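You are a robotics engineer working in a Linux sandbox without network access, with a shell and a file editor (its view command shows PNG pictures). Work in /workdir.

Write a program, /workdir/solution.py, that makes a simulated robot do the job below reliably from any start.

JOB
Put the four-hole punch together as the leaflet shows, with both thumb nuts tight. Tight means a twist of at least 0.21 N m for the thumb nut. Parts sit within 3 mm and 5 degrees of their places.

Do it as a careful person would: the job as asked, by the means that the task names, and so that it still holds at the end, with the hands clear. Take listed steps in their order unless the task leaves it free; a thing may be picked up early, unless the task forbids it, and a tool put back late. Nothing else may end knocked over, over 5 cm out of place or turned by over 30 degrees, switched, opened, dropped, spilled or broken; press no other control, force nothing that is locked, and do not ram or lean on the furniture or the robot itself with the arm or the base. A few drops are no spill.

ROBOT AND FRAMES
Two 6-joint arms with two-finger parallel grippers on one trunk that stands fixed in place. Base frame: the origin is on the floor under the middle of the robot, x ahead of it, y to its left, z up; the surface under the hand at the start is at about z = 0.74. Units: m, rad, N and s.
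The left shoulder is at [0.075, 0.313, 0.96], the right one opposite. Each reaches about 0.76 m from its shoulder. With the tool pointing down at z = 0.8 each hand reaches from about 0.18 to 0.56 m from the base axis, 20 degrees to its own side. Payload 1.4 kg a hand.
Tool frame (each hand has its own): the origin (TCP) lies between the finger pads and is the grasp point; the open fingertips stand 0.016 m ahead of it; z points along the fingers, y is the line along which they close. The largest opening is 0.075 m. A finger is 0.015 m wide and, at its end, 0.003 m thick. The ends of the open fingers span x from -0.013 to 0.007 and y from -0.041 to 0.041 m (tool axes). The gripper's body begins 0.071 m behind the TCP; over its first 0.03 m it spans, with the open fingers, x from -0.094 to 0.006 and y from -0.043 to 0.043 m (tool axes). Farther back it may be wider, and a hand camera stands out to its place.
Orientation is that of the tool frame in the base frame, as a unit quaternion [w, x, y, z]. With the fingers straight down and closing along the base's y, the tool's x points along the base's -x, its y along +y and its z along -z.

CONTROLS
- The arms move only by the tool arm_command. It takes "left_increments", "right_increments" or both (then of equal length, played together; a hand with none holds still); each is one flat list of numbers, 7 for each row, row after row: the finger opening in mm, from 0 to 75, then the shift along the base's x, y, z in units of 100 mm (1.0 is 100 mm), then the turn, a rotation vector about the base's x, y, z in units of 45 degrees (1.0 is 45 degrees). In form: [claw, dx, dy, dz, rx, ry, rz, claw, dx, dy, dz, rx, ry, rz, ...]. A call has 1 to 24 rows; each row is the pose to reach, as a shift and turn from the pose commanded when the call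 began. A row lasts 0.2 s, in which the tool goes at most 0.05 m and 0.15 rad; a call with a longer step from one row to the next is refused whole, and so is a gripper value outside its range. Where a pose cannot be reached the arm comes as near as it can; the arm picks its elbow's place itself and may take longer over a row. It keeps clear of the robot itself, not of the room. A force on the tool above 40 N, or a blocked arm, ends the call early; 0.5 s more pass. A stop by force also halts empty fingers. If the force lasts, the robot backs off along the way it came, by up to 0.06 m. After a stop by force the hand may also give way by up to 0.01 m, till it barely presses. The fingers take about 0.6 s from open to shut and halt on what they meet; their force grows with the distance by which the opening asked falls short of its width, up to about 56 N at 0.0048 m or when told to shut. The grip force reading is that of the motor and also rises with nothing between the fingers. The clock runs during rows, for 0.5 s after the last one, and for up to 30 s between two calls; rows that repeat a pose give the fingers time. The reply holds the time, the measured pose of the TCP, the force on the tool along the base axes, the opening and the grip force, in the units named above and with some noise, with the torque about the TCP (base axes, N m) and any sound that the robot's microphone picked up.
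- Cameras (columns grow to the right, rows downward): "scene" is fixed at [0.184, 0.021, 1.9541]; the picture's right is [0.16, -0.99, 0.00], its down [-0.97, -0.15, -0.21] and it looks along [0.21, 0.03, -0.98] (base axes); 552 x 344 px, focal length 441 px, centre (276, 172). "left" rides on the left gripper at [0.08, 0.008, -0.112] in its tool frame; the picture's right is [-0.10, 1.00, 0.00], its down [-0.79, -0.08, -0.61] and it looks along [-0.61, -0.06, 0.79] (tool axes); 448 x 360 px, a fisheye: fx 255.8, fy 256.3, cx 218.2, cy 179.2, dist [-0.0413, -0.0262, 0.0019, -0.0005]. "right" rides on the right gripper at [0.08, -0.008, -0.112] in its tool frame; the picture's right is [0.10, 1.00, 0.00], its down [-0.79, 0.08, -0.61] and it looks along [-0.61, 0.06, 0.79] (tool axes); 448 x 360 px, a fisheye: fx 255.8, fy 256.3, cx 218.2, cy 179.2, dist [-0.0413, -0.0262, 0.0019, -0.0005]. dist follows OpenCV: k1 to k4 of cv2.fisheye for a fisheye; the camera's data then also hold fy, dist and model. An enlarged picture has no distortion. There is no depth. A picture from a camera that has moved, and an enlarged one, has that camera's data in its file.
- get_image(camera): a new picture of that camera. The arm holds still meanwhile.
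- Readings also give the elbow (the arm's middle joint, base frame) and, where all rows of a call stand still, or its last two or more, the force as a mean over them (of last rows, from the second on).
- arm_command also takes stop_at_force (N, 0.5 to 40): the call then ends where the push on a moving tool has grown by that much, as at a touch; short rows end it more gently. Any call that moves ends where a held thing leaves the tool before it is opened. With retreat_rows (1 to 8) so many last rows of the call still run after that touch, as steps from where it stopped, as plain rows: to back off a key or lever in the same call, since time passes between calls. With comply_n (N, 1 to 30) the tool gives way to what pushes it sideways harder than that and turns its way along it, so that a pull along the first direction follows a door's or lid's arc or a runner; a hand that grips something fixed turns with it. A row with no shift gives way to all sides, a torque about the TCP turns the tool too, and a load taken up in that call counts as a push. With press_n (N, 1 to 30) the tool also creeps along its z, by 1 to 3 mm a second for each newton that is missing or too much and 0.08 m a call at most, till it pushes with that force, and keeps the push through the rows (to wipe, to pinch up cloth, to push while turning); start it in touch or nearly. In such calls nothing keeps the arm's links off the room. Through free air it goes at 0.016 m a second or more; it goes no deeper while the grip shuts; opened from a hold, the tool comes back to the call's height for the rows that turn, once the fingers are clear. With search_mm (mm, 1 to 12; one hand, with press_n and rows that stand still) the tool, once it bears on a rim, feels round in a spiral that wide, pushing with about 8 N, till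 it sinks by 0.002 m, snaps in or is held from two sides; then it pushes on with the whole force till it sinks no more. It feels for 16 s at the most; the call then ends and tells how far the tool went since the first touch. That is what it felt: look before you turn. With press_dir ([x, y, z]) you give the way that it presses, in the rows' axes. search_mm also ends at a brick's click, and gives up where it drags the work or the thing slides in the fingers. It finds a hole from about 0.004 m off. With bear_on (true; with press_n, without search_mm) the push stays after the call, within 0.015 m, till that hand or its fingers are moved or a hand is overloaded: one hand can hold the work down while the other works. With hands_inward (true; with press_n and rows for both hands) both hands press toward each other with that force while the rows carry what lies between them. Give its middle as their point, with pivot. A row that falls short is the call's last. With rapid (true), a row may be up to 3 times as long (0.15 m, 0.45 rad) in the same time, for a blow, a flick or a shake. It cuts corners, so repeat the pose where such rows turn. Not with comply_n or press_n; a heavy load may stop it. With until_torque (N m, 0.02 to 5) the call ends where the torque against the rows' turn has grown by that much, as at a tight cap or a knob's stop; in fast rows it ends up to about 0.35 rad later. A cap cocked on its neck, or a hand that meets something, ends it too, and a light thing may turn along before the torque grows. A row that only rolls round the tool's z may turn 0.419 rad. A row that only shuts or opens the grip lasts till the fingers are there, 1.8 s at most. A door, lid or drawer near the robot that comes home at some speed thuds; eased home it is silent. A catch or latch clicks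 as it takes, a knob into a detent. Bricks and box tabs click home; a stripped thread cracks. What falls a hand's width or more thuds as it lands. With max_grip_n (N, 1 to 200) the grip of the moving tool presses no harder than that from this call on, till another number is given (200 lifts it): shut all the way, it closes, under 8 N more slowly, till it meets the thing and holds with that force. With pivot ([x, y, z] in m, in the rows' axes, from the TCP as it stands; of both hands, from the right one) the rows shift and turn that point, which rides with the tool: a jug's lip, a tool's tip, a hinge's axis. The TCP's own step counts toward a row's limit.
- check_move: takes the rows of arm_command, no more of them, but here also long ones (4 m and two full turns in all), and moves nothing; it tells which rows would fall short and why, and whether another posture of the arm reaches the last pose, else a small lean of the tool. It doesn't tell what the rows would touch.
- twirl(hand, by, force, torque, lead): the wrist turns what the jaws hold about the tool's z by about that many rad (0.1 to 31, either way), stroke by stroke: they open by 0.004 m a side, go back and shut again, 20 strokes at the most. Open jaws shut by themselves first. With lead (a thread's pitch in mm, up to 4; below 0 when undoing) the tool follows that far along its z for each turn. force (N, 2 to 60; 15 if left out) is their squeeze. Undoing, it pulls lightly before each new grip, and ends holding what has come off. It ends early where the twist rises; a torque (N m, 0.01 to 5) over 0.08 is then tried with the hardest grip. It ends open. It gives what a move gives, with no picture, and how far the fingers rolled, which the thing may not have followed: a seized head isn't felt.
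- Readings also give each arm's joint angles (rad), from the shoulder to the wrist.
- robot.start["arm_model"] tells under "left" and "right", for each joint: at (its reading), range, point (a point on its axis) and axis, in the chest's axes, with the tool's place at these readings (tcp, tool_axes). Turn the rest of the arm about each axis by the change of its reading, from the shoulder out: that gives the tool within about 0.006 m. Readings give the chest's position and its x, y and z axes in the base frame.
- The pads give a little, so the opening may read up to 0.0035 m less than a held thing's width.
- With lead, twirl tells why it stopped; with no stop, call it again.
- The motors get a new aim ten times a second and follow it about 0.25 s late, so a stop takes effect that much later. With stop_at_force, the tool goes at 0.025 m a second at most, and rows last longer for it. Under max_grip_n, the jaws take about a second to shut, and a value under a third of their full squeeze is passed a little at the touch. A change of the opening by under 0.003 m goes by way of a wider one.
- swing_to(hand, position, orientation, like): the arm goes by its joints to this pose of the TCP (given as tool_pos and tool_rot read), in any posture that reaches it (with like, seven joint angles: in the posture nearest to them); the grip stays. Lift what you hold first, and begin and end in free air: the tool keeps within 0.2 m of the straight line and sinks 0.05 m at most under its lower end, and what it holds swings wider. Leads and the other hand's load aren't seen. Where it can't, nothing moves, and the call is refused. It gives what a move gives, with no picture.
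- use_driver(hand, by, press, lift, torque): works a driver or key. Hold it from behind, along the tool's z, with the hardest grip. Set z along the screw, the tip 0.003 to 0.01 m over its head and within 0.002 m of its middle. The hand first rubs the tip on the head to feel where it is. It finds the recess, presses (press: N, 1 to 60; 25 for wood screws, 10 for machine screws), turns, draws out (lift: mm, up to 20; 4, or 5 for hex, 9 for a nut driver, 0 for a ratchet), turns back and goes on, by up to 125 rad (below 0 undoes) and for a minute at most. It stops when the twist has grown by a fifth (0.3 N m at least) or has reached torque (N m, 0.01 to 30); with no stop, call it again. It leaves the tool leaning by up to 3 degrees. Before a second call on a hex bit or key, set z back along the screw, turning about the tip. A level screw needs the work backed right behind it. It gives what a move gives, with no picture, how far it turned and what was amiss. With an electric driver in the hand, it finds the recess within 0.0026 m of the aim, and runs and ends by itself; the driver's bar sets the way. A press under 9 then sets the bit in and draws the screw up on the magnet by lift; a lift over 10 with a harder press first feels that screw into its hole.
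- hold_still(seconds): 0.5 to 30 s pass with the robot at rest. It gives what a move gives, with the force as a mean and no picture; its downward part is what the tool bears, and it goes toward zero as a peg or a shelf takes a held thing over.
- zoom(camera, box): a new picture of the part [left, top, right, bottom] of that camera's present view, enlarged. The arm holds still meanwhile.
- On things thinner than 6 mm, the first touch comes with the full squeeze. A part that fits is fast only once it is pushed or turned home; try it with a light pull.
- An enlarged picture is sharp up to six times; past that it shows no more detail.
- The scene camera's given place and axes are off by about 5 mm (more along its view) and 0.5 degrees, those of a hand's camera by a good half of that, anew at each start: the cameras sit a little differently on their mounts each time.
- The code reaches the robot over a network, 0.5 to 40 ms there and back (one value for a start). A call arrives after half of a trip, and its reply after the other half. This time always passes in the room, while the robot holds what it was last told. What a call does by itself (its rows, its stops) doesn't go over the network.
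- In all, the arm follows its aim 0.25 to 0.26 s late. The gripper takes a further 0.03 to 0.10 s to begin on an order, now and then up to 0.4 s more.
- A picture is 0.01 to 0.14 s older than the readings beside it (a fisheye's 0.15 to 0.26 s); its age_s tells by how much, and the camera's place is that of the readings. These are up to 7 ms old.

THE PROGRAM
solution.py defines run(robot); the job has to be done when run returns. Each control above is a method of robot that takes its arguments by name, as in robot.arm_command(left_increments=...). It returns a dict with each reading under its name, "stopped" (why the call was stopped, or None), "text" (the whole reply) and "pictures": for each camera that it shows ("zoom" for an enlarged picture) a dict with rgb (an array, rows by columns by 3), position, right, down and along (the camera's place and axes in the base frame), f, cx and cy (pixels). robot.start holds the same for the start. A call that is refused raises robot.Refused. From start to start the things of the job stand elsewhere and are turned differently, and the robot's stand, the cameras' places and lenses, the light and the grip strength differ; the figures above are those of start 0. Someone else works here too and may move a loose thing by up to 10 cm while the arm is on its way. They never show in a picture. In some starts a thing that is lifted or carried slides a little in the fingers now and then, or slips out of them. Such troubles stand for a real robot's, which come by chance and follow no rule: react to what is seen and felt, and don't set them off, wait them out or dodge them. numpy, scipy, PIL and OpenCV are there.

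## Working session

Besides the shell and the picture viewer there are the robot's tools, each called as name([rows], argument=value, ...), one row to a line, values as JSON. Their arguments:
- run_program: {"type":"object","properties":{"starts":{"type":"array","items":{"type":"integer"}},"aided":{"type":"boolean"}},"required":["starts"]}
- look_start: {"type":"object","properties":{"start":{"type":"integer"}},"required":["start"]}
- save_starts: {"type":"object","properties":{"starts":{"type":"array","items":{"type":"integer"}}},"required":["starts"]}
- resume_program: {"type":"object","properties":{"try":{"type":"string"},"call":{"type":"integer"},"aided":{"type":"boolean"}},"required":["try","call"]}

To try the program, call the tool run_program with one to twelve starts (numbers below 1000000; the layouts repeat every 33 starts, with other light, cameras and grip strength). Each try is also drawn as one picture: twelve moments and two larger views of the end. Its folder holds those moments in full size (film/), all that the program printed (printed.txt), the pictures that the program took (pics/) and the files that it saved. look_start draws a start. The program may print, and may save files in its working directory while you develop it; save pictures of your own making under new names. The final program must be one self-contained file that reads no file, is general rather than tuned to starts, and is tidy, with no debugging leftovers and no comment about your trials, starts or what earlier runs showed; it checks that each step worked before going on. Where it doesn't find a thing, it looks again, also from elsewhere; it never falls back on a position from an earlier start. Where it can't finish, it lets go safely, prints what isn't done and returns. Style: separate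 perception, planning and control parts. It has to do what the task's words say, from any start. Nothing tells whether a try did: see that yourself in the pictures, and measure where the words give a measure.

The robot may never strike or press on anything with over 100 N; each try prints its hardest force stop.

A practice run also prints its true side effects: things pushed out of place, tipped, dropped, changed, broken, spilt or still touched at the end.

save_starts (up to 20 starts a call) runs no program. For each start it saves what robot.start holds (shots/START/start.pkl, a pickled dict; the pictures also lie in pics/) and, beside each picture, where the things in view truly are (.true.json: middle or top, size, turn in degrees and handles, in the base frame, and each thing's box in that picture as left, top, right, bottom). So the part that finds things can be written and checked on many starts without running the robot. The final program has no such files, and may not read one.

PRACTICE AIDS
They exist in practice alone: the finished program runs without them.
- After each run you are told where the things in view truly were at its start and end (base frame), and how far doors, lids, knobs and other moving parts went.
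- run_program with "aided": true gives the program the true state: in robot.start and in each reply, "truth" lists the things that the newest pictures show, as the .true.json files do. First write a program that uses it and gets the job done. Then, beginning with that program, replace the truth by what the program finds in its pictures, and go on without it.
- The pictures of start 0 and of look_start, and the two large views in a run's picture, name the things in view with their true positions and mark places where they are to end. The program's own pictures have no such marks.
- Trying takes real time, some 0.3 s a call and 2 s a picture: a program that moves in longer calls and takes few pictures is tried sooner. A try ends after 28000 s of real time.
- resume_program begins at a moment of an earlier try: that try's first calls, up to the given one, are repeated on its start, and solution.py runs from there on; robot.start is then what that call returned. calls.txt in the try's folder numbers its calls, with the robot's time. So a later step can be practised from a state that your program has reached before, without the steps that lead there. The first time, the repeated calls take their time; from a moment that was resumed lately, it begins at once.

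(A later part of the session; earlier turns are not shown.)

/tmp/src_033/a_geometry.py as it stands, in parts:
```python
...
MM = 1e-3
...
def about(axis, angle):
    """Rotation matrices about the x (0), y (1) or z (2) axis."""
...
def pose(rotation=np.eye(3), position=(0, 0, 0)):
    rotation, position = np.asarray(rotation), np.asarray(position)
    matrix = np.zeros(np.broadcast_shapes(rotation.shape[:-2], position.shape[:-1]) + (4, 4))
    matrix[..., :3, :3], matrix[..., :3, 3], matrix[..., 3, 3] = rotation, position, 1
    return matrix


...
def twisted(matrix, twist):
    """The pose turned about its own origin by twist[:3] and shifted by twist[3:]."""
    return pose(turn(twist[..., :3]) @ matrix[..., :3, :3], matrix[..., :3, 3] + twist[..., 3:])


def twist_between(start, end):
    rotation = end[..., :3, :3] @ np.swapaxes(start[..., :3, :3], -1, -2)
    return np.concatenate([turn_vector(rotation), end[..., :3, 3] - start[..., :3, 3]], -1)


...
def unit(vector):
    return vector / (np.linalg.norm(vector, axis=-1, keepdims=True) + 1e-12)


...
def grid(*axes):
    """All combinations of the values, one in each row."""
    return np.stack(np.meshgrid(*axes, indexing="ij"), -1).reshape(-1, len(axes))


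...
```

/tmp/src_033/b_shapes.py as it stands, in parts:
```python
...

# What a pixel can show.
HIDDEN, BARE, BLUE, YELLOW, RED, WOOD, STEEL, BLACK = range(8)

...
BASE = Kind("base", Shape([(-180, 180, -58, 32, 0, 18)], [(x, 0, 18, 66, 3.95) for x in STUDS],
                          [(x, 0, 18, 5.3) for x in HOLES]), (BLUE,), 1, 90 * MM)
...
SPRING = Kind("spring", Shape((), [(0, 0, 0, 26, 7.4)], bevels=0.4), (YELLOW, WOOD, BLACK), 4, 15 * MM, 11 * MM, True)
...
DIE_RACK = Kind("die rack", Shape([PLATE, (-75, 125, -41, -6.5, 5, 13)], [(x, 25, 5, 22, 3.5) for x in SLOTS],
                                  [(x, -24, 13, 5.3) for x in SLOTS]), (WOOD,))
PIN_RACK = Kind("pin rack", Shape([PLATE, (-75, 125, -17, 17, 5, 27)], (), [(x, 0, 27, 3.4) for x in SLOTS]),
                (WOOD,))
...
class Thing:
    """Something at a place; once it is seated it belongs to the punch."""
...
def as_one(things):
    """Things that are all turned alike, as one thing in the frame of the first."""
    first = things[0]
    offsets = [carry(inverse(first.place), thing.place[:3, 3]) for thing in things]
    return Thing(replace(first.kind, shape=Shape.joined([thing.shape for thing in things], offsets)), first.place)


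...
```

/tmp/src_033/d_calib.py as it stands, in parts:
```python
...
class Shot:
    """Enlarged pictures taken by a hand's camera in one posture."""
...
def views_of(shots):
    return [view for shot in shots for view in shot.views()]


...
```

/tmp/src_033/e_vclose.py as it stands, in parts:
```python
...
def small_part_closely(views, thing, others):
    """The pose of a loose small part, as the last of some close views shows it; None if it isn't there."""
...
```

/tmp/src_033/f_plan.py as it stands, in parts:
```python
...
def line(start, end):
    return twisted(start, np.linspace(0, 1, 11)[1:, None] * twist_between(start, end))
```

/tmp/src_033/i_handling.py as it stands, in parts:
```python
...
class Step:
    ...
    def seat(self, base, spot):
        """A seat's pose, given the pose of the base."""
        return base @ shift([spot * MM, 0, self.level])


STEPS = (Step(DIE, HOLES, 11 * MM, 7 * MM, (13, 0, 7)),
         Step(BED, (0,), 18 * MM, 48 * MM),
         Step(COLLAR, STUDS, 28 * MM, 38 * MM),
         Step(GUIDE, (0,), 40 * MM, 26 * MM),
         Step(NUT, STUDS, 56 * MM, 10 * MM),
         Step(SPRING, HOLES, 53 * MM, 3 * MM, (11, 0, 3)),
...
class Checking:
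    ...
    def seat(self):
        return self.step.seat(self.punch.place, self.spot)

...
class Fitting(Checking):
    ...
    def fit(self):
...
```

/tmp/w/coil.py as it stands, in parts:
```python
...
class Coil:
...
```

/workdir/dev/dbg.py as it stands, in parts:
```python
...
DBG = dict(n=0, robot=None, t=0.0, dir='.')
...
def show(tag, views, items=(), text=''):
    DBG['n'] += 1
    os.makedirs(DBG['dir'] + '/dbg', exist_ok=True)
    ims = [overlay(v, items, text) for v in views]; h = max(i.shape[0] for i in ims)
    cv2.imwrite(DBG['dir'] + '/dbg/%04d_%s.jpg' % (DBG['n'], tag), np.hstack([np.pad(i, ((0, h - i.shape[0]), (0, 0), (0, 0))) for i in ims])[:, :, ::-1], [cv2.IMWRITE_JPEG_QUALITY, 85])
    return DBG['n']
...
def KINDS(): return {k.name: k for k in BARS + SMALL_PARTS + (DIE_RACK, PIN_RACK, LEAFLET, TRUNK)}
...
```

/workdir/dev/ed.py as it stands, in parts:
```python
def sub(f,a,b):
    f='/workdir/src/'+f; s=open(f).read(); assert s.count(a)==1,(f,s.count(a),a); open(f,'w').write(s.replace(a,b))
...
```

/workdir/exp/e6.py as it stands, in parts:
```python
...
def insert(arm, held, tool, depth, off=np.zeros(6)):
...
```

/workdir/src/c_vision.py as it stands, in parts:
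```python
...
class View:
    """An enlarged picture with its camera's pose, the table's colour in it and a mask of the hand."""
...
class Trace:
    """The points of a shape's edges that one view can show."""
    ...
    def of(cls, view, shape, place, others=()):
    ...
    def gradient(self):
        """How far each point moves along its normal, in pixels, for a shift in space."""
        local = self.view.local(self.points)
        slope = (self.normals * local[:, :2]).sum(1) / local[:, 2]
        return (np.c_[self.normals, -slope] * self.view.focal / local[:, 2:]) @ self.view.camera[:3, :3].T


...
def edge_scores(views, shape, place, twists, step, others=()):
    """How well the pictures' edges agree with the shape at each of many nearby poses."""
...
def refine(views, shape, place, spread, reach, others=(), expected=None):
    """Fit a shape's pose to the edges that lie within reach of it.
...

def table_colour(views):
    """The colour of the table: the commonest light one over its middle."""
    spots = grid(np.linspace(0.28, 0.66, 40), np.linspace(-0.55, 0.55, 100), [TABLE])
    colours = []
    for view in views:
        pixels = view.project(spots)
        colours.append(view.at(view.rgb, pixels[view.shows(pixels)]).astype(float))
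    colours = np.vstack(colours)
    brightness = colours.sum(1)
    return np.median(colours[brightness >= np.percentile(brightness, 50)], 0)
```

View /tmp/w/s.png

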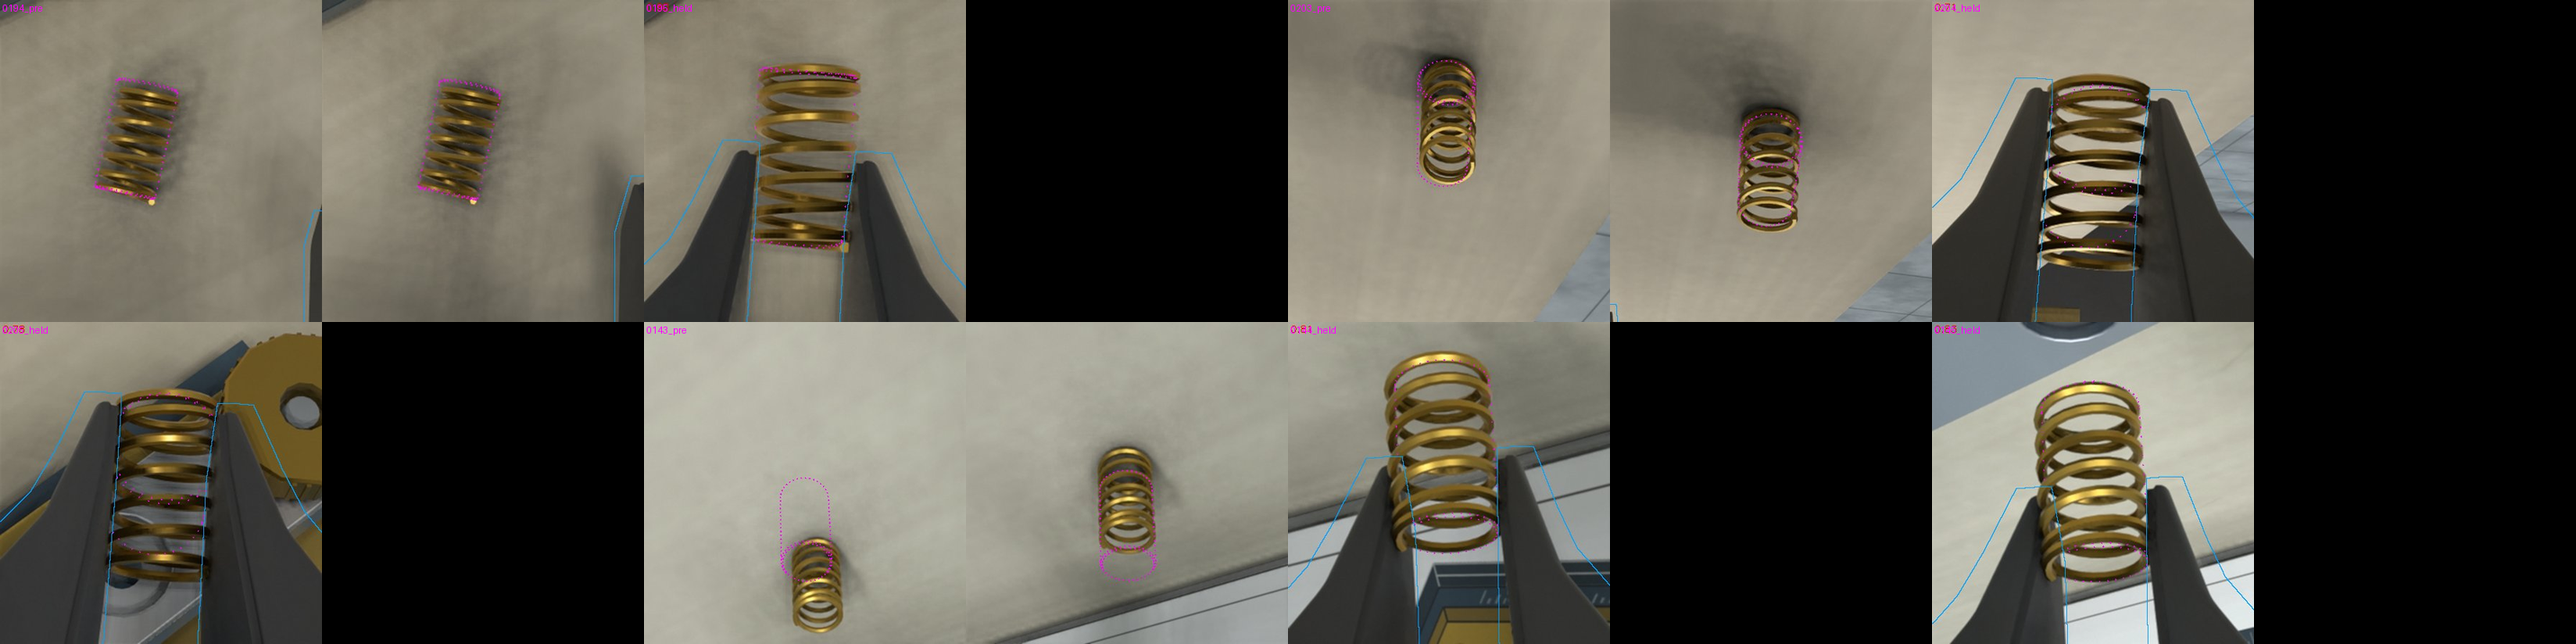

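```bash
cd /workdir; grep -h "done spring" runs/033_start*/log.txt | cut -c1-190; grep -h -B3 "delta" runs/033_start{0,9,12}/log.txt | grep -c . ; cat dev/pic.py dev/replay.py | head -60
```

```text
  900   79  650  done spring 111 2 0.50 [-155.8 -164.3   -0.5   -2.9    1.1    0.6] False truth [473. 159. 803.] tilt 90 yaw -22.0 err [10.1 14.2  1.9]
  903   80  652  done spring 113 3 0.33 [-326.2  185.5  -20.8    5.9  -10.2    0.8] False truth [473. 159. 803.] tilt 90 yaw -22.0 err [-1.2 -0.3  2.4]
 1022   93  775  done spring 122 2 0.40 [-134.  -146.9   -0.8   -5.    -1.     2.1] False truth [474. 164. 803.] tilt 71 yaw 39.0 err [ 6.7 10.9  3.9]
 1025   94  777  done spring 124 3 0.32 [-435.4  -11.    -2.3    0.8   -8.9    1. ] False truth [474. 164. 803.] tilt 71 yaw 39.0 err [0.1 1.7 2.6]
 1161  111  904  done spring 133 2 0.58 [-211.1   95.3   -7.5   -0.8   -1.9    0.1] False truth [478. 168. 808.] tilt 16 yaw 120.0 err [ 2.6 -1.8 -3.8]
 1164  111  906  done spring 135 3 0.56 [-208.9  121.7   11.2   -0.6   -1.9    0.1] False truth [478. 168. 808.] tilt 16 yaw 120.0 err [ 1.5 -2.8 -3.7]
 1206  115  930  done spring 142 2 0.66 [-18.1   0.4  -0.2  -0.5   0.5  -0.8] True truth [478. 170. 806.] tilt 0 yaw 140.0 err [ 2.3 -2.5 -2.2]
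 1471  137 1163  done spring 162 2 0.57 [17.  10.7  0.   0.2  0.7 -0.5] True truth [477.  89. 806.] tilt 180 yaw 121.0 err [ 3.9 -3.5 -1.8]
 1641  151 1309  done spring 173 2 0.64 [-1.  -0.1 -0.   0.3  0.1 -1. ] True truth [477.   9. 806.] tilt 0 yaw -117.0 err [ 3.8 -3.6 -1.5]
 1430  120  903  done spring 135 2 0.63 [244.4 -15.4   1.4  -1.1   4.   -0.9] False truth [473. 120. 807.] tilt 12 yaw 175.0 err [ 2.5  1.6 -1.5]
 1433  121  905  done spring 137 3 0.63 [187.8 -11.4 -11.7  -1.    3.3   0.2] False truth [473. 120. 807.] tilt 12 yaw 175.0 err [ 2.1  1.5 -0.6]
 1626  145 1097  done spring 149 2 0.71 [12.5 42.6  1.  -0.6  0.1 -0.6] True truth [473. 119. 806.] tilt 0 yaw 165.0 err [0.9 1.1 0.3]
 1691  147 1132  done spring 158 2 0.67 [ 153.1 -192.1    2.6    1.4    1.4    1.1] False truth [469.  40. 807.] tilt 13 yaw 154.0 err [2.4 0.9 0.2]
 1694  148 1134  done spring 160 3 0.55 [ 121.2 -247.5    8.4    2.     1.1   -0.2] False truth [469.  40. 807.] tilt 13 yaw 154.0 err [ 3.1  0.1 -1.3]
 1825  164 1264  done spring 170 2 0.40 [-486.2  -39.9   -8.3    7.5  -11.9    0.8] False truth [466.  26. 803.] tilt 90 yaw 161.0 err [0.7 6.7 2.8]
 1828  165 1266  done spring 172 3 0.35 [-486.2    6.1    1.3    9.6  -10.9    0.2] False truth [466.  26. 803.] tilt 90 yaw 161.0 err [0.3 5.  1.6]
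 1944  178 1389  done spring 181 2 0.29 [ 335.  -270.6   -9.6    8.1  -11.1    0.5] False truth [468.  23. 803.] tilt 90 yaw 159.0 err [-11.3  11.7   2.5]
 1947  179 1391  done spring 183 3 0.26 [208.6 383.5 -25.6   8.8  -6.2  -2.3] False truth [468.  23. 803.] tilt 90 yaw 159.0 err [-7.1  3.6  0.4]
 2616  251 1895  done spring 225 2 0.64 [-114.3   78.3    0.1   -2.4   -3.8    0.8] False truth [ 464. -121.  806.] tilt 180 yaw 125.0 err [ 0.3  3.9 -1.8]
 2619  252 1897  done spring 227 3 0.57 [-15.5  40.7   0.3  -1.5  -1.4  -0.3] True truth [ 464. -121.  806.] tilt 180 yaw 125.0 err [ 1.2  3.2 -2.5]
 2997  289 2237  done spring 250 2 0.47 [214.5 -25.6   2.3   4.2   0.8  -0.5] False truth [475.  13. 803.] tilt 90 yaw 136.0 err [-4.7 22.8  2.6]
 3000  290 2239  done spring 252 3 0.31 [ 176.  -152.    -1.5    8.2    0.6   -1.3] False truth [475.  13. 803.] tilt 90 yaw 136.0 err [-4.9 21.8  1.6]
 3318  327 2560  done spring 273 2 0.54 [-156.1   16.9    0.    -1.9   -3.8    0.2] False truth [470.  40. 806.] tilt 180 yaw -24.0 err [ 0.6  0.4 -0.3]
 3321  328 2562  done spring 275 3 0.61 [-20.1  23.    0.   -2.1  -2.   -1.9] True truth [470.  40. 806.] tilt 180 yaw -24.0 err [-0.7  2.9 -1.7]
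  971   65  556  done spring 109 2 0.71 [49.7 23.6  0.  -1.2  0.3 -0.9] True truth [477.  71. 806.] tilt 0 yaw -133.0 err [ 0.8 -2.7 -0.2]
 1047   67  595  done spring 118 2 0.72 [ 1.9  4.4 -0.  -1.5  0.7  0.3] True truth [479.  -9. 806.] tilt 0 yaw 62.0 err [ 0.5 -3.2  0.5]
 1093   69  621  done spring 125 2 0.50 [-141.1  246.5    6.9   -4.5   -2.6    0.7] False truth [ 478. -170.  808.] tilt 20 yaw 145.0 err [ 2.5 -0.4 -3.4]
 1096   70  623  done spring 127 3 0.46 [-127.8  244.7    7.6   -4.3   -2.2    0.6] False truth [ 478. -170.  808.] tilt 20 yaw 145.0 err [ 2.7 -0.1 -3.1]
 1715  139 1189  done spring 168 2 0.69 [ 3.8 29.2  0.  -1.4 -0.3 -0.9] True truth [477. -89. 806.] tilt 180 yaw -55.0 err [ 4.8 -0.6 -2.5]
409
# pic.py RUN START : list pictures with the log line index that made them (by order of show calls)
import sys,glob,os,re
def pics(run,s):
    return sorted(glob.glob('/workdir/runs/%s_start%s/dbg/*.jpg'%(run,s)))
if __name__=='__main__':
    print(' '.join(os.path.basename(p)[:-4] for p in pics(*sys.argv[1:3])))
import sys,glob,json,time; sys.path.insert(0,'/workdir/dev'); import lib, close
import sol; from sol import *
from PIL import Image
def pictures(run):
    for f in sorted(glob.glob('/workdir/runs/%s/pics/*_zoom.json'%run),key=lambda f:int(f.split('/')[-1].split('_')[0])):
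        p=json.load(open(f)); p['rgb']=np.array(Image.open(f[:-4]+'png').convert('RGB')); yield p
def replay_scene(run):
    D=pickle.load(open('/workdir/runs/%s/dbg/ck_survey.pkl'%run,'rb')); P=pictures(run)
    class Fake:
        Refused=Exception; start=D['start']; grip={'left':.075,'right':.075}
        def reply(s): r=dict(s.start); r.update(stopped=None,text='',left_gripper_width=s.grip['left'],right_gripper_width=s.grip['right']); return r
        def arm_command(s,**kw):
            for k in s.grip:
                if k+'_increments' in kw: s.grip[k]=kw[k+'_increments'][0]/1e3
            return s.reply()
        def swing_to(s,**k): return s.reply()
        def hold_still(s,**k): return s.reply()
        def zoom(s,**k): return dict(pictures=dict(zoom=next(P)))
    return begin(Fake())[1],D
if __name__=='__main__':
    for run in sys.argv[1:]:
        t=time.time(); log('=====',run); scene,D=replay_scene(run); scene.survey()
        T=json.load(open('/workdir/dev/truths.json'))[run.split('start')[1]]; out=[]; used=[]
        for th in scene.things:
            c=[x for x in T if x['name']==TRUE_NAMES.get(th.kind.name)]
            if th.kind is BASE or not c: continue
            x=min(c,key=lambda x:np.linalg.norm(x['centre']-th.middle)); d=np.linalg.norm(x['centre']-th.middle); used.append(x)
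            if d>.014 and len(c)==th.kind.count: out.append('%s %s t%.0f d%.0f'%(th.kind.name,(th.middle*1e3).round(),np.degrees(th.tilt),d*1e3))
        out+=['NOT %s %s t%s'%(x['name'],x['centre'],x.get('tilt')) for x in T if x['name'] in TRUE_NAMES.values() and x['name']!='punch base' and not any(np.linalg.norm(x['centre']-th.middle)<.02 for th in scene.things)]
        print(run,'missing',{k.name:v for k,v in scene.missing().items()},out,'%.0fs'%(time.time()-t),flush=True)
```

```bash
cd /workdir; cat > /tmp/w/e2.py <<'EOF'
import sys; sys.path.insert(0,'/workdir/dev')
from ed import *
sub('b_shapes.py','''# What a pixel can show.
''','''class Coil:
    """The outline of a spring's wire: a right-handed helix whose end turns lie close."""

    RADIUS, WIRE = 6.65 * MM, 0.68 * MM
    TURNS, LEVELS = (0, 1, 6, 7), (0.7 * MM, 2.45 * MM, 23.55 * MM, 25.3 * MM)

    def __init__(self):
        turns = np.linspace(0, self.TURNS[-1], 32 * self.TURNS[-1] + 1)
        self.line = self.RADIUS * about(2, 2 * np.pi * turns)[..., 0]
        self.line[:, 2] = np.interp(turns, self.TURNS, self.LEVELS)

    def edges(self, eye):
        """Points on both sides of the wire as seen from the eye, and the step along the wire at each."""
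        middles = self.line[::2]
        steps, rays = np.gradient(middles, axis=0), unit(eye - middles)
        sides = self.WIRE * unit(np.cross(steps, rays))
        points, steps, rays = np.vstack([middles + sides, middles - sides]), np.tile(steps, (2, 1)), np.tile(rays, (2, 1))
        ahead = rays @ self.line.T - np.sum(rays * points, 1, keepdims=True)
        aside = np.square(self.line - points[:, None]).sum(2) - ahead ** 2
        seen = ~((ahead > 2 * self.WIRE) & (aside < (1.25 * self.WIRE) ** 2)).any(1)
        return points[seen], steps[seen]


# What a pixel can show.
''')
sub('c_vision.py','''def table_colour(views):''','''def locate_coil(views, place, spread, shifts, others=()):
    """Find a spring by its wire at one of some shifts from a pose; it may be spun any way."""
    coil, twists, starts = Coil(), np.c_[0 * shifts, shifts], []
    for spun in place @ pose(about(2, np.arange(8) * np.pi / 4)):
        scores = edge_scores(views, coil, spun, twists, 0.5 * MM, others)
        starts.append((scores.max(), twisted(spun, twists[scores.argmax()])))
    starts.sort(key=lambda start: -start[0])
    return max((refine(views, coil, start, spread, MM, others) for _, start in starts[:4]), key=lambda fit: fit.share)


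def table_colour(views):''')
EOF
python3 /tmp/w/e2.py
cat > /tmp/w/ld.py <<'EOF'
import sys; sys.path.insert(0,'/workdir/dev'); import lib, close, glob
from sol import *
import sol
def load(kind,pat,runs=('033_start0','033_start9','033_start12')):
    out=[]
    for run in runs:
        scene=close.load(run); M={a.side=='left':a.model for a in scene.arms}
        for f in sorted(glob.glob('runs/%s/dbg/%s*.pkl'%(run,pat))):
            D=pickle.load(open(f,'rb'))
            if kind is None or D.get('kind')==kind:
                if 'shots' in D: D['shots']=[Shot(M[bool(l)],p,o,pics) for l,p,o,pics in D['shots']]
                D['file']=f; D['scene']=scene; D['n']=int(f[-8:-4]); D['run']=run[4:]; out.append(D)
    return out
def sheet(ims,cols=4,size=400):
    ims=[cv2.resize(i,(size,size)) for i in ims]; ims+=[0*ims[0]]*(-len(ims)%cols)
    cv2.imwrite('/tmp/w/s.png',np.vstack([np.hstack(ims[i:i+cols]) for i in range(0,len(ims),cols)])[:,:,::-1])
def draw(v,shape,place,text='',others=()):
    im=v.rgb.copy()
    for u in Trace.of(v,shape,place,others).pixels: cv2.circle(im,(int(u[0]),int(u[1])),1,(255,0,255),-1)
    cv2.putText(im,text,(3,16),0,.55,(255,0,0),1); return im
EOF
cat > /tmp/w/t2.py <<'EOF'
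import sys; sys.path.insert(0,'/tmp/w')
from ld import *
ims=[]
sh=grid(np.arange(-14,15)*.5*MM,np.arange(-14,15)*.5*MM,[0])
for D in load('spring','pre'):
    t=time.time()
    V=views_of(D['shots']); thing=Thing(SPRING,D['place']); DBG['robot'].truth=D['truth']
    others=[x for x in D['scene'].things if x.kind in (BASE,DIE_RACK,PIN_RACK)]
    T=[x for x in D['truth'] if x['name']=='return spring']; T=min(T,key=lambda x:np.linalg.norm(x['centre']-thing.middle)) if T else None
    old=small_part_closely(V,thing,others); t1=time.time()
    s='%s %d t%.0f | truth %s | '%(D['run'],D['n'],np.degrees(thing.tilt),T and ('t%s z%.0f d%.0f'%(T['tilt'],T['centre'][2]*1e3,1e3*np.linalg.norm(T['centre']-thing.middle))))
    if old is not None:
        o=Thing(SPRING,old); f=locate_coil(V[-1:],old,[.02,.02,.1,.001,.001,.0003],sh,others); n=Thing(SPRING,f.place)
        s+='old t%.0f coil %.2f t%.0f'%(np.degrees(o.tilt),f.share,np.degrees(n.tilt))+str((n.middle-o.middle)*1e3)+str((n.middle-T['centre'])*1e3 if T else '')+' %.1fs'%(time.time()-t1)
        if f.share<.8: ims.append(draw(V[-1],Coil(),f.place,'%s %d %.2f'%(D['run'],D['n'],f.share)))
    print(s)
sheet(ims[:16])
EOF
OMP_NUM_THREADS=1 python3 /tmp/w/t2.py
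```

```text
start0 89 t0 | truth t0 z753 d3 | old t1 coil 0.82 t0[-0.1  0.1  0.2][-0.1 -2.3 -0.4] 0.4s
start0 96 t0 | truth t0 z753 d25 | 
start0 98 t0 | truth t0 z753 d4 | old t1 coil 0.91 t1[0.  0.1 0.2][ 1.2 -4.2  1.7] 0.4s
start0 105 t0 | truth t0 z753 d10 | old t0 coil 0.85 t1[-0.1 -0.  -0.1][-0.2 -6.3  0.6] 0.4s
start0 116 t0 | truth t0 z753 d3 | old t2 coil 0.88 t1[-0. -0. -0.][-0.3 -1.1 -0.7] 0.4s
start0 127 t0 | truth t0 z753 d3 | old t2 coil 0.90 t1[-0.2  0.3  0. ][ 1.6 -2.4 -1.2] 0.3s
start0 136 t13 | truth t16 z808 d5 | old t16 coil 0.82 t17[-0.6  0.  -0. ][-2.8 -2.2 -4. ] 0.3s
start0 143 t0 | truth t0 z753 d1 | old t0 coil 0.79 t0[-7.2  4.2 -0.3][-0.3 -3.   0.6] 0.5s
start0 152 t0 | truth t0 z753 d26 | 
start0 155 t91 | truth t90 z747 d3 | old t92 coil 0.86 t90[-0.2  0.6  0.9][ 0.2 -4.9  1.9] 0.5s
start0 156 t92 | truth t90 z747 d3 | old t93 coil 0.58 t94[-1.9  4.6 -0.1][-2.4 -1.9  2.2] 0.5s
start0 163 t89 | truth t90 z747 d3 | old t86 coil 0.87 t89[ 0.3  1.3 -0.7][ 0.  -3.7  1.3] 0.4s
start0 164 t86 | truth t90 z747 d34 | 
start0 167 t88 | truth t90 z747 d2 | old t85 coil 0.75 t85[-0.7 -2.   0.1][ 0.  -4.7  0.9] 0.5s
start9 103 t0 | truth t0 z753 d1 | old t1 coil 0.93 t1[ 0.1 -0.1  0.1][-0.1  0.1 -0. ] 0.3s
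start9 110 t0 | truth t0 z753 d0 | old t1 coil 0.88 t1[-0.7 -0.1  0.1][-0.7 -0.6 -0.7] 0.3s
start9 119 t0 | truth t0 z753 d2 | old t1 coil 0.84 t0[-0.4 -0.1  0.5][ 1.8 -0.  -1. ] 0.3s
start9 128 t15 | truth t20 z808 d4 | old t15 coil 0.79 t14[ 0.3 -0.8  0. ][ 0.3  2.2 -5.3] 0.4s
start9 131 t0 | truth t0 z753 d2 | old t1 coil 0.79 t1[-0.4  0.   0.5][ 1.8 -1.3 -2.2] 0.4s
start9 146 t0 | truth t0 z753 d32 | 
start9 149 t0 | truth t0 z753 d2 | old t2 coil 0.88 t1[ 0.3 -0.1  0.1][-0.5  1.5  2.5] 0.4s
start9 156 t0 | truth t90 z747 d28 | 
start9 159 t92 | truth t90 z747 d1 | old t91 coil 0.85 t90[ 0.1 -0.3  0.2][-0.7 -3.1  2.7] 0.5s
start9 160 t91 | truth t90 z747 d9 | old t89 coil 0.83 t90[ 1.   0.3 -0.2][ 1.3  2.7 -1.1] 0.4s
start9 161 t89 | truth t90 z747 d3 | old t88 coil 0.86 t89[-1.2  1.1 -0. ][1.3 1.3 0.4] 0.4s
start9 162 t88 | truth t90 z747 d2 | old t92 coil 0.80 t90[ 1.1 -1.1  0.6][0.7 2.7 1.9] 0.4s
start12 129 t0 | truth t0 z753 d5 | old t2 coil 0.84 t2[ 1.1  0.6 -0. ][0.2 4.  0.6] 0.4s
start12 138 t11 | truth t12 z807 d3 | old t12 coil 0.81 t12[ 0.5 -0.5 -0. ][ 1.4  1.2 -1.1] 0.3s
start12 141 t0 | truth t0 z753 d52 | old t0 coil 0.14 t0[4.1 7.3 0. ][52.9 23.1 -1.1] 0.4s
start12 143 t0 | truth t12 z807 d4 | old t0 coil 0.69 t1[ 1.1  3.3 -0.1][-0.4  5.3 -2.5] 0.4s
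start12 150 t0 | truth t0 z753 d3 | old t1 coil 0.94 t0[-0.  0.  0.][0.6 4.5 1.3] 0.4s
start12 161 t16 | truth t13 z807 d3 | old t15 coil 0.82 t15[ 0.5 -0.1  0.1][ 1.7  1.7 -2.7] 0.4s
start12 164 t0 | truth t0 z759 d5 | old t0 coil 0.86 t1[ 1.1 -1.5 -0.1][ 0.8  1.1 -3.2] 0.2s
start12 175 t0 | truth t0 z753 d2 | old t1 coil 0.84 t0[-0.6 -0.   0.5][-0.4  2.1 -1.9] 0.4s
start12 186 t94 | truth t90 z747 d3 | old t89 coil 0.45 t90[-0.1 -0.2 -0.3][ 0.6  0.4 -0.1] 0.3s
start12 187 t89 | truth t90 z747 d1 | old t89 coil 0.51 t89[ 0.3 -0.8  0.2][-0.8  1.9  0.9] 0.3s
start12 188 t89 | truth t90 z747 d31 | 
start12 191 t91 | truth t90 z747 d4 | old t94 coil 0.81 t91[-0.2  0.   1. ][-0.7  0.9  1. ] 0.4s
start12 192 t94 | truth t90 z747 d23 | old t91 coil 0.86 t90[ 3.7 -2.6  0.7][-0.7  7.1 -0.1] 0.3s
start12 193 t91 | truth t90 z747 d11 | old t97 coil 0.88 t92[-0.8  0.8  1.3][-1.6  1.9  3.2] 0.3s
start12 194 t97 | truth t90 z747 d7 | old t93 coil 0.88 t91[-0.9  0.2  0.3][-0.1  5.1  3. ] 0.3s
start12 202 t180 | truth t180 z753 d26 | old t84 coil 0.46 t84[ 0.8 -5.7 -0. ][ 0.2  8.2 -4. ] 0.3s
start12 203 t84 | truth t180 z753 d14 | old t83 coil 0.50 t85[-2.1  6.4 -0.2][-1.3 16.5 -3.1] 0.2s
start12 218 t90 | truth None | old t0 coil 0.86 t1[0.3 0.4 0.4] 0.3s
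start12 219 t0 | truth None | old t0 coil 0.90 t1[-0.1 -0.1  0. ] 0.3s
start12 228 t92 | truth t90 z747 d2 | old t93 coil 0.78 t91[-0.4  0.3  0.5][-0.5  1.1 -2.4] 0.4s
start12 231 t87 | truth t90 z747 d2 | old t82 coil 0.83 t82[ 0.9 -4.2  0.2][ 1.8 -0.4  1.4] 0.3s
start12 238 t0 | truth t90 z747 d21 | 
start12 241 t93 | truth t90 z747 d5 | old t95 coil 0.84 t91[-0.2 -0.   1. ][0.1 5.7 2.7] 0.4s
start12 242 t95 | truth t90 z747 d4 | old t89 coil 0.64 t88[-2.9  0.9  0.1][-2.8  0.   2. ] 0.3s
start12 255 t90 | truth t90 z747 d2 | old t93 coil 0.71 t91[0.5 0.1 0.4][ 1.   2.7 -0.8] 0.3s
start12 262 t90 | truth t90 z747 d26 | 
start12 265 t91 | truth t90 z747 d3 | old t87 coil 0.69 t86[ 0. -0. -0.][ 0.3  5.3 -1.3] 0.3s
start12 266 t87 | truth t90 z747 d6 | old t99 coil 0.73 t97[0.7 1.2 0.2][-1.   1.4  1. ] 0.3s
start12 267 t99 | truth t90 z747 d2 | old t95 coil 0.85 t92[ 0.7 -0.8  0.7][-0.7  0.1  2.8] 0.3s
```

```bash
cd /workdir; cat > /tmp/w/t3.py <<'EOF'
import sys; sys.path.insert(0,'/tmp/w')
from ld import *
ims=[]
def views(D):
    out=[]
    for rgb,f,c,cam,m in D['views']:
        v=View(dict(rgb=rgb,f=f,cx=c[0]+.5,cy=c[1]+.5),cam); v.masked=m; out.append(v)
    return out
K=KINDS()
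step=[s for s in STEPS if s.kind is SPRING][0]
sh=grid(np.arange(-5,6)*.5*MM,np.arange(-5,6)*.5*MM,[0])
if __name__=='__main__':
  for D in load('spring','done'):
    V=views(D); punch=as_one([Thing(K[n],p) for n,p in D['punch']]); seat=step.seat(pose(),D['spot'])
    T=[x for x in D['truth'] if x['name']=='return spring' and x['centre'][2]>.8]
    s='%s %d tilts %s | '%(D['run'],D['n'],[x['tilt'] for x in T])
    for v in V:
        f=locate_coil([v],seat,[.005,.005,.1,.001,.001,.0003],sh,[punch]); s+=' %.2f%s'%(f.share,(f.place[:3,3]-seat[:3,3])*1e3)
        if len(V)==2 and len(ims)<20: ims.append(draw(v,Coil(),f.place,'%s %d %.2f'%(D['run'],D['n'],f.share),[punch]))
    f=locate_coil(V,seat,[.05,.05,.1,.002,.002,.002],sh,[punch]); s+=' | all %.2f%s'%(f.share,twist_between(seat,f.place)[3:]*1e3)+' t%.0f'%np.degrees(Thing(SPRING,f.place).tilt)
    print(s)
  sheet(ims[:20],5,400)
EOF
OMP_NUM_THREADS=1 python3 /tmp/w/t3.py
```

```text
start0 111 tilts [90] |  0.31[0.6 1.3 0. ] 0.18[-2.5 -2.6  0. ] | all 0.24[-2.  -2.7 -1. ] t3
start0 113 tilts [90] |  0.31[0.6 1.3 0. ] 0.18[-2.5 -2.6  0. ] 0.14[ 2.5 -2.4  0. ] | all 0.20[ 2.3 -3.2 -0.5] t2
start0 122 tilts [71] |  0.38[-2.6 -0.8 -0. ] 0.15[-2.5 -2.3  0. ] | all 0.29[-1.5 -1.9 -0.3] t1
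start0 124 tilts [71] |  0.38[-2.6 -0.8 -0. ] 0.15[-2.5 -2.3  0. ] 0.15[ 1.6 -2.5  0. ] | all 0.22[-1.3 -2.  -0.4] t1
start0 133 tilts [16, 90] |  0.60[ 2.5  3.  -0. ] 0.42[2.  1.8 0. ] | all 0.52[ 2.4  2.1 -0. ] t3
start0 135 tilts [16, 90] |  0.60[ 2.5  3.  -0. ] 0.42[2.  1.8 0. ] 0.40[ 2.7 -0.9  0. ] | all 0.51[ 2.3  2.3 -0. ] t2
start0 142 tilts [0, 90] |  0.63[-1.2  1.   0. ] 0.82[-0.3  0.9  0.1] | all 0.70[-0.4  0.2 -0. ] t1
start0 162 tilts [0, 90, 180] |  0.70[ 0.6  0.3 -0.1] 0.80[0.4 0.1 0.2] | all 0.66[0.6 0.2 0.5] t0
start0 173 tilts [0, 0, 90, 180] |  0.60[ 1.  -0.6  0.1] 0.81[0.3 0.1 0.2] | all 0.71[ 0.3 -0.2  0.3] t0
start9 109 tilts [0] |  0.63[-0.7 -0.8  0. ] 0.82[-0.9  0.   0.1] | all 0.72[-0.5 -0.7  0. ] t1
start9 118 tilts [0, 0] |  0.76[-1.1  0.8  0.2] 0.83[-1.3  2.3  0.2] | all 0.76[-1.2  0.6  0.5] t1
start9 125 tilts [20, 0, 0] |  0.54[ 1.7  1.3 -0. ] 0.40[-0.1 -1.4  0.1] | all 0.50[-0.7  0.5 -0.3] t5
start9 127 tilts [20, 0, 0] |  0.54[ 1.7  1.3 -0. ] 0.40[-0.1 -1.4  0.1] 0.39[ 2.9 -3.2 -0.1] | all 0.42[ 1.   0.8 -0. ] t2
start9 168 tilts [21, 180, 0, 0] |  0.64[-1.  -0.2  0. ] 0.78[-1.2  0.7  0.2] | all 0.72[-1.  -0.5  0.2] t1
start12 135 tilts [12] |  0.62[-1.5 -1.2  0. ] 0.50[-1.6 -1.2  0.1] | all 0.54[-0.4 -0.4  0.1] t4
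start12 137 tilts [12] |  0.62[-1.5 -1.2  0. ] 0.50[-1.6 -1.2  0.1] 0.53[-0.6 -0.9  0.2] | all 0.52[-0.1 -0.5  0.1] t4
start12 149 tilts [0] |  0.66[ 0.9 -0.5  0. ] 0.80[-0.1  0.8  0.1] | all 0.74[ 0.3 -0.3  0.2] t0
start12 158 tilts [0, 13] |  0.58[-1.4 -1.8 -0.1] 0.43[-1.5 -1.  -0. ] | all 0.52[-1.8 -1.1 -0.4] t3
start12 160 tilts [0, 13] |  0.58[-1.4 -1.8 -0.1] 0.43[-1.5 -1.  -0. ] 0.51[-0.1  3.2  0.2] | all 0.52[-2.8 -1.6  0.1] t0
start12 170 tilts [0, 90] |  0.37[ 2.7  0.5 -0. ] 0.23[-2.8 -3.2 -0.1] | all 0.27[-2.5  1.  -0.2] t1
start12 172 tilts [0, 90] |  0.37[ 2.7  0.5 -0. ] 0.23[-2.8 -3.2 -0.1] 0.17[ 1.4 -3.  -0.1] | all 0.20[ 1.9 -0.2  0.4] t1
start12 181 tilts [0, 90] |  0.17[-2.9 -2.5 -0. ] 0.15[-0.7 -3.4 -0.2] | all 0.17[-2.6 -2.7 -0.9] t2
start12 183 tilts [0, 90] |  0.17[-2.9 -2.5 -0. ] 0.15[-0.7 -3.4 -0.2] 0.13[ 2.5 -3.  -0.1] | all 0.13[-1.1 -3.3 -0.3] t2
start12 225 tilts [0, 90, 180] |  0.67[-0.4 -1.  -0. ] 0.80[-0.4  0.8  0.1] | all 0.72[-1.3 -1.   0.1] t3
start12 227 tilts [0, 90, 180] |  0.67[-0.4 -1.  -0. ] 0.80[-0.4  0.8  0.1] 0.85[-0.4 -1.7  0.1] | all 0.77[-0.9 -0.7  0.2] t1
start12 250 tilts [0, 90, 180] |  0.42[ 2.6 -2.6  0. ] 0.20[ 2.6 -2.5  0. ] | all 0.31[ 2.5 -2.6 -0.7] t2
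start12 252 tilts [0, 90, 180] |  0.42[ 2.6 -2.6  0. ] 0.20[ 2.6 -2.5  0. ] 0.11[ 2.6 -2.5  0. ] | all 0.25[ 2.3 -3.5 -0.4] t4
start12 273 tilts [0, 90, 180, 180] |  0.78[-0.6  1.4  0.1] 0.81[-1.5  0.   0.2] | all 0.79[-1.6 -0.3  0.7] t1
start12 275 tilts [0, 90, 180, 180] |  0.78[-0.6  1.4  0.1] 0.81[-1.5  0.   0.2] 0.79[-0.9 -0.2  0.1] | all 0.72[-1.5 -0.6  0.4] t1
```

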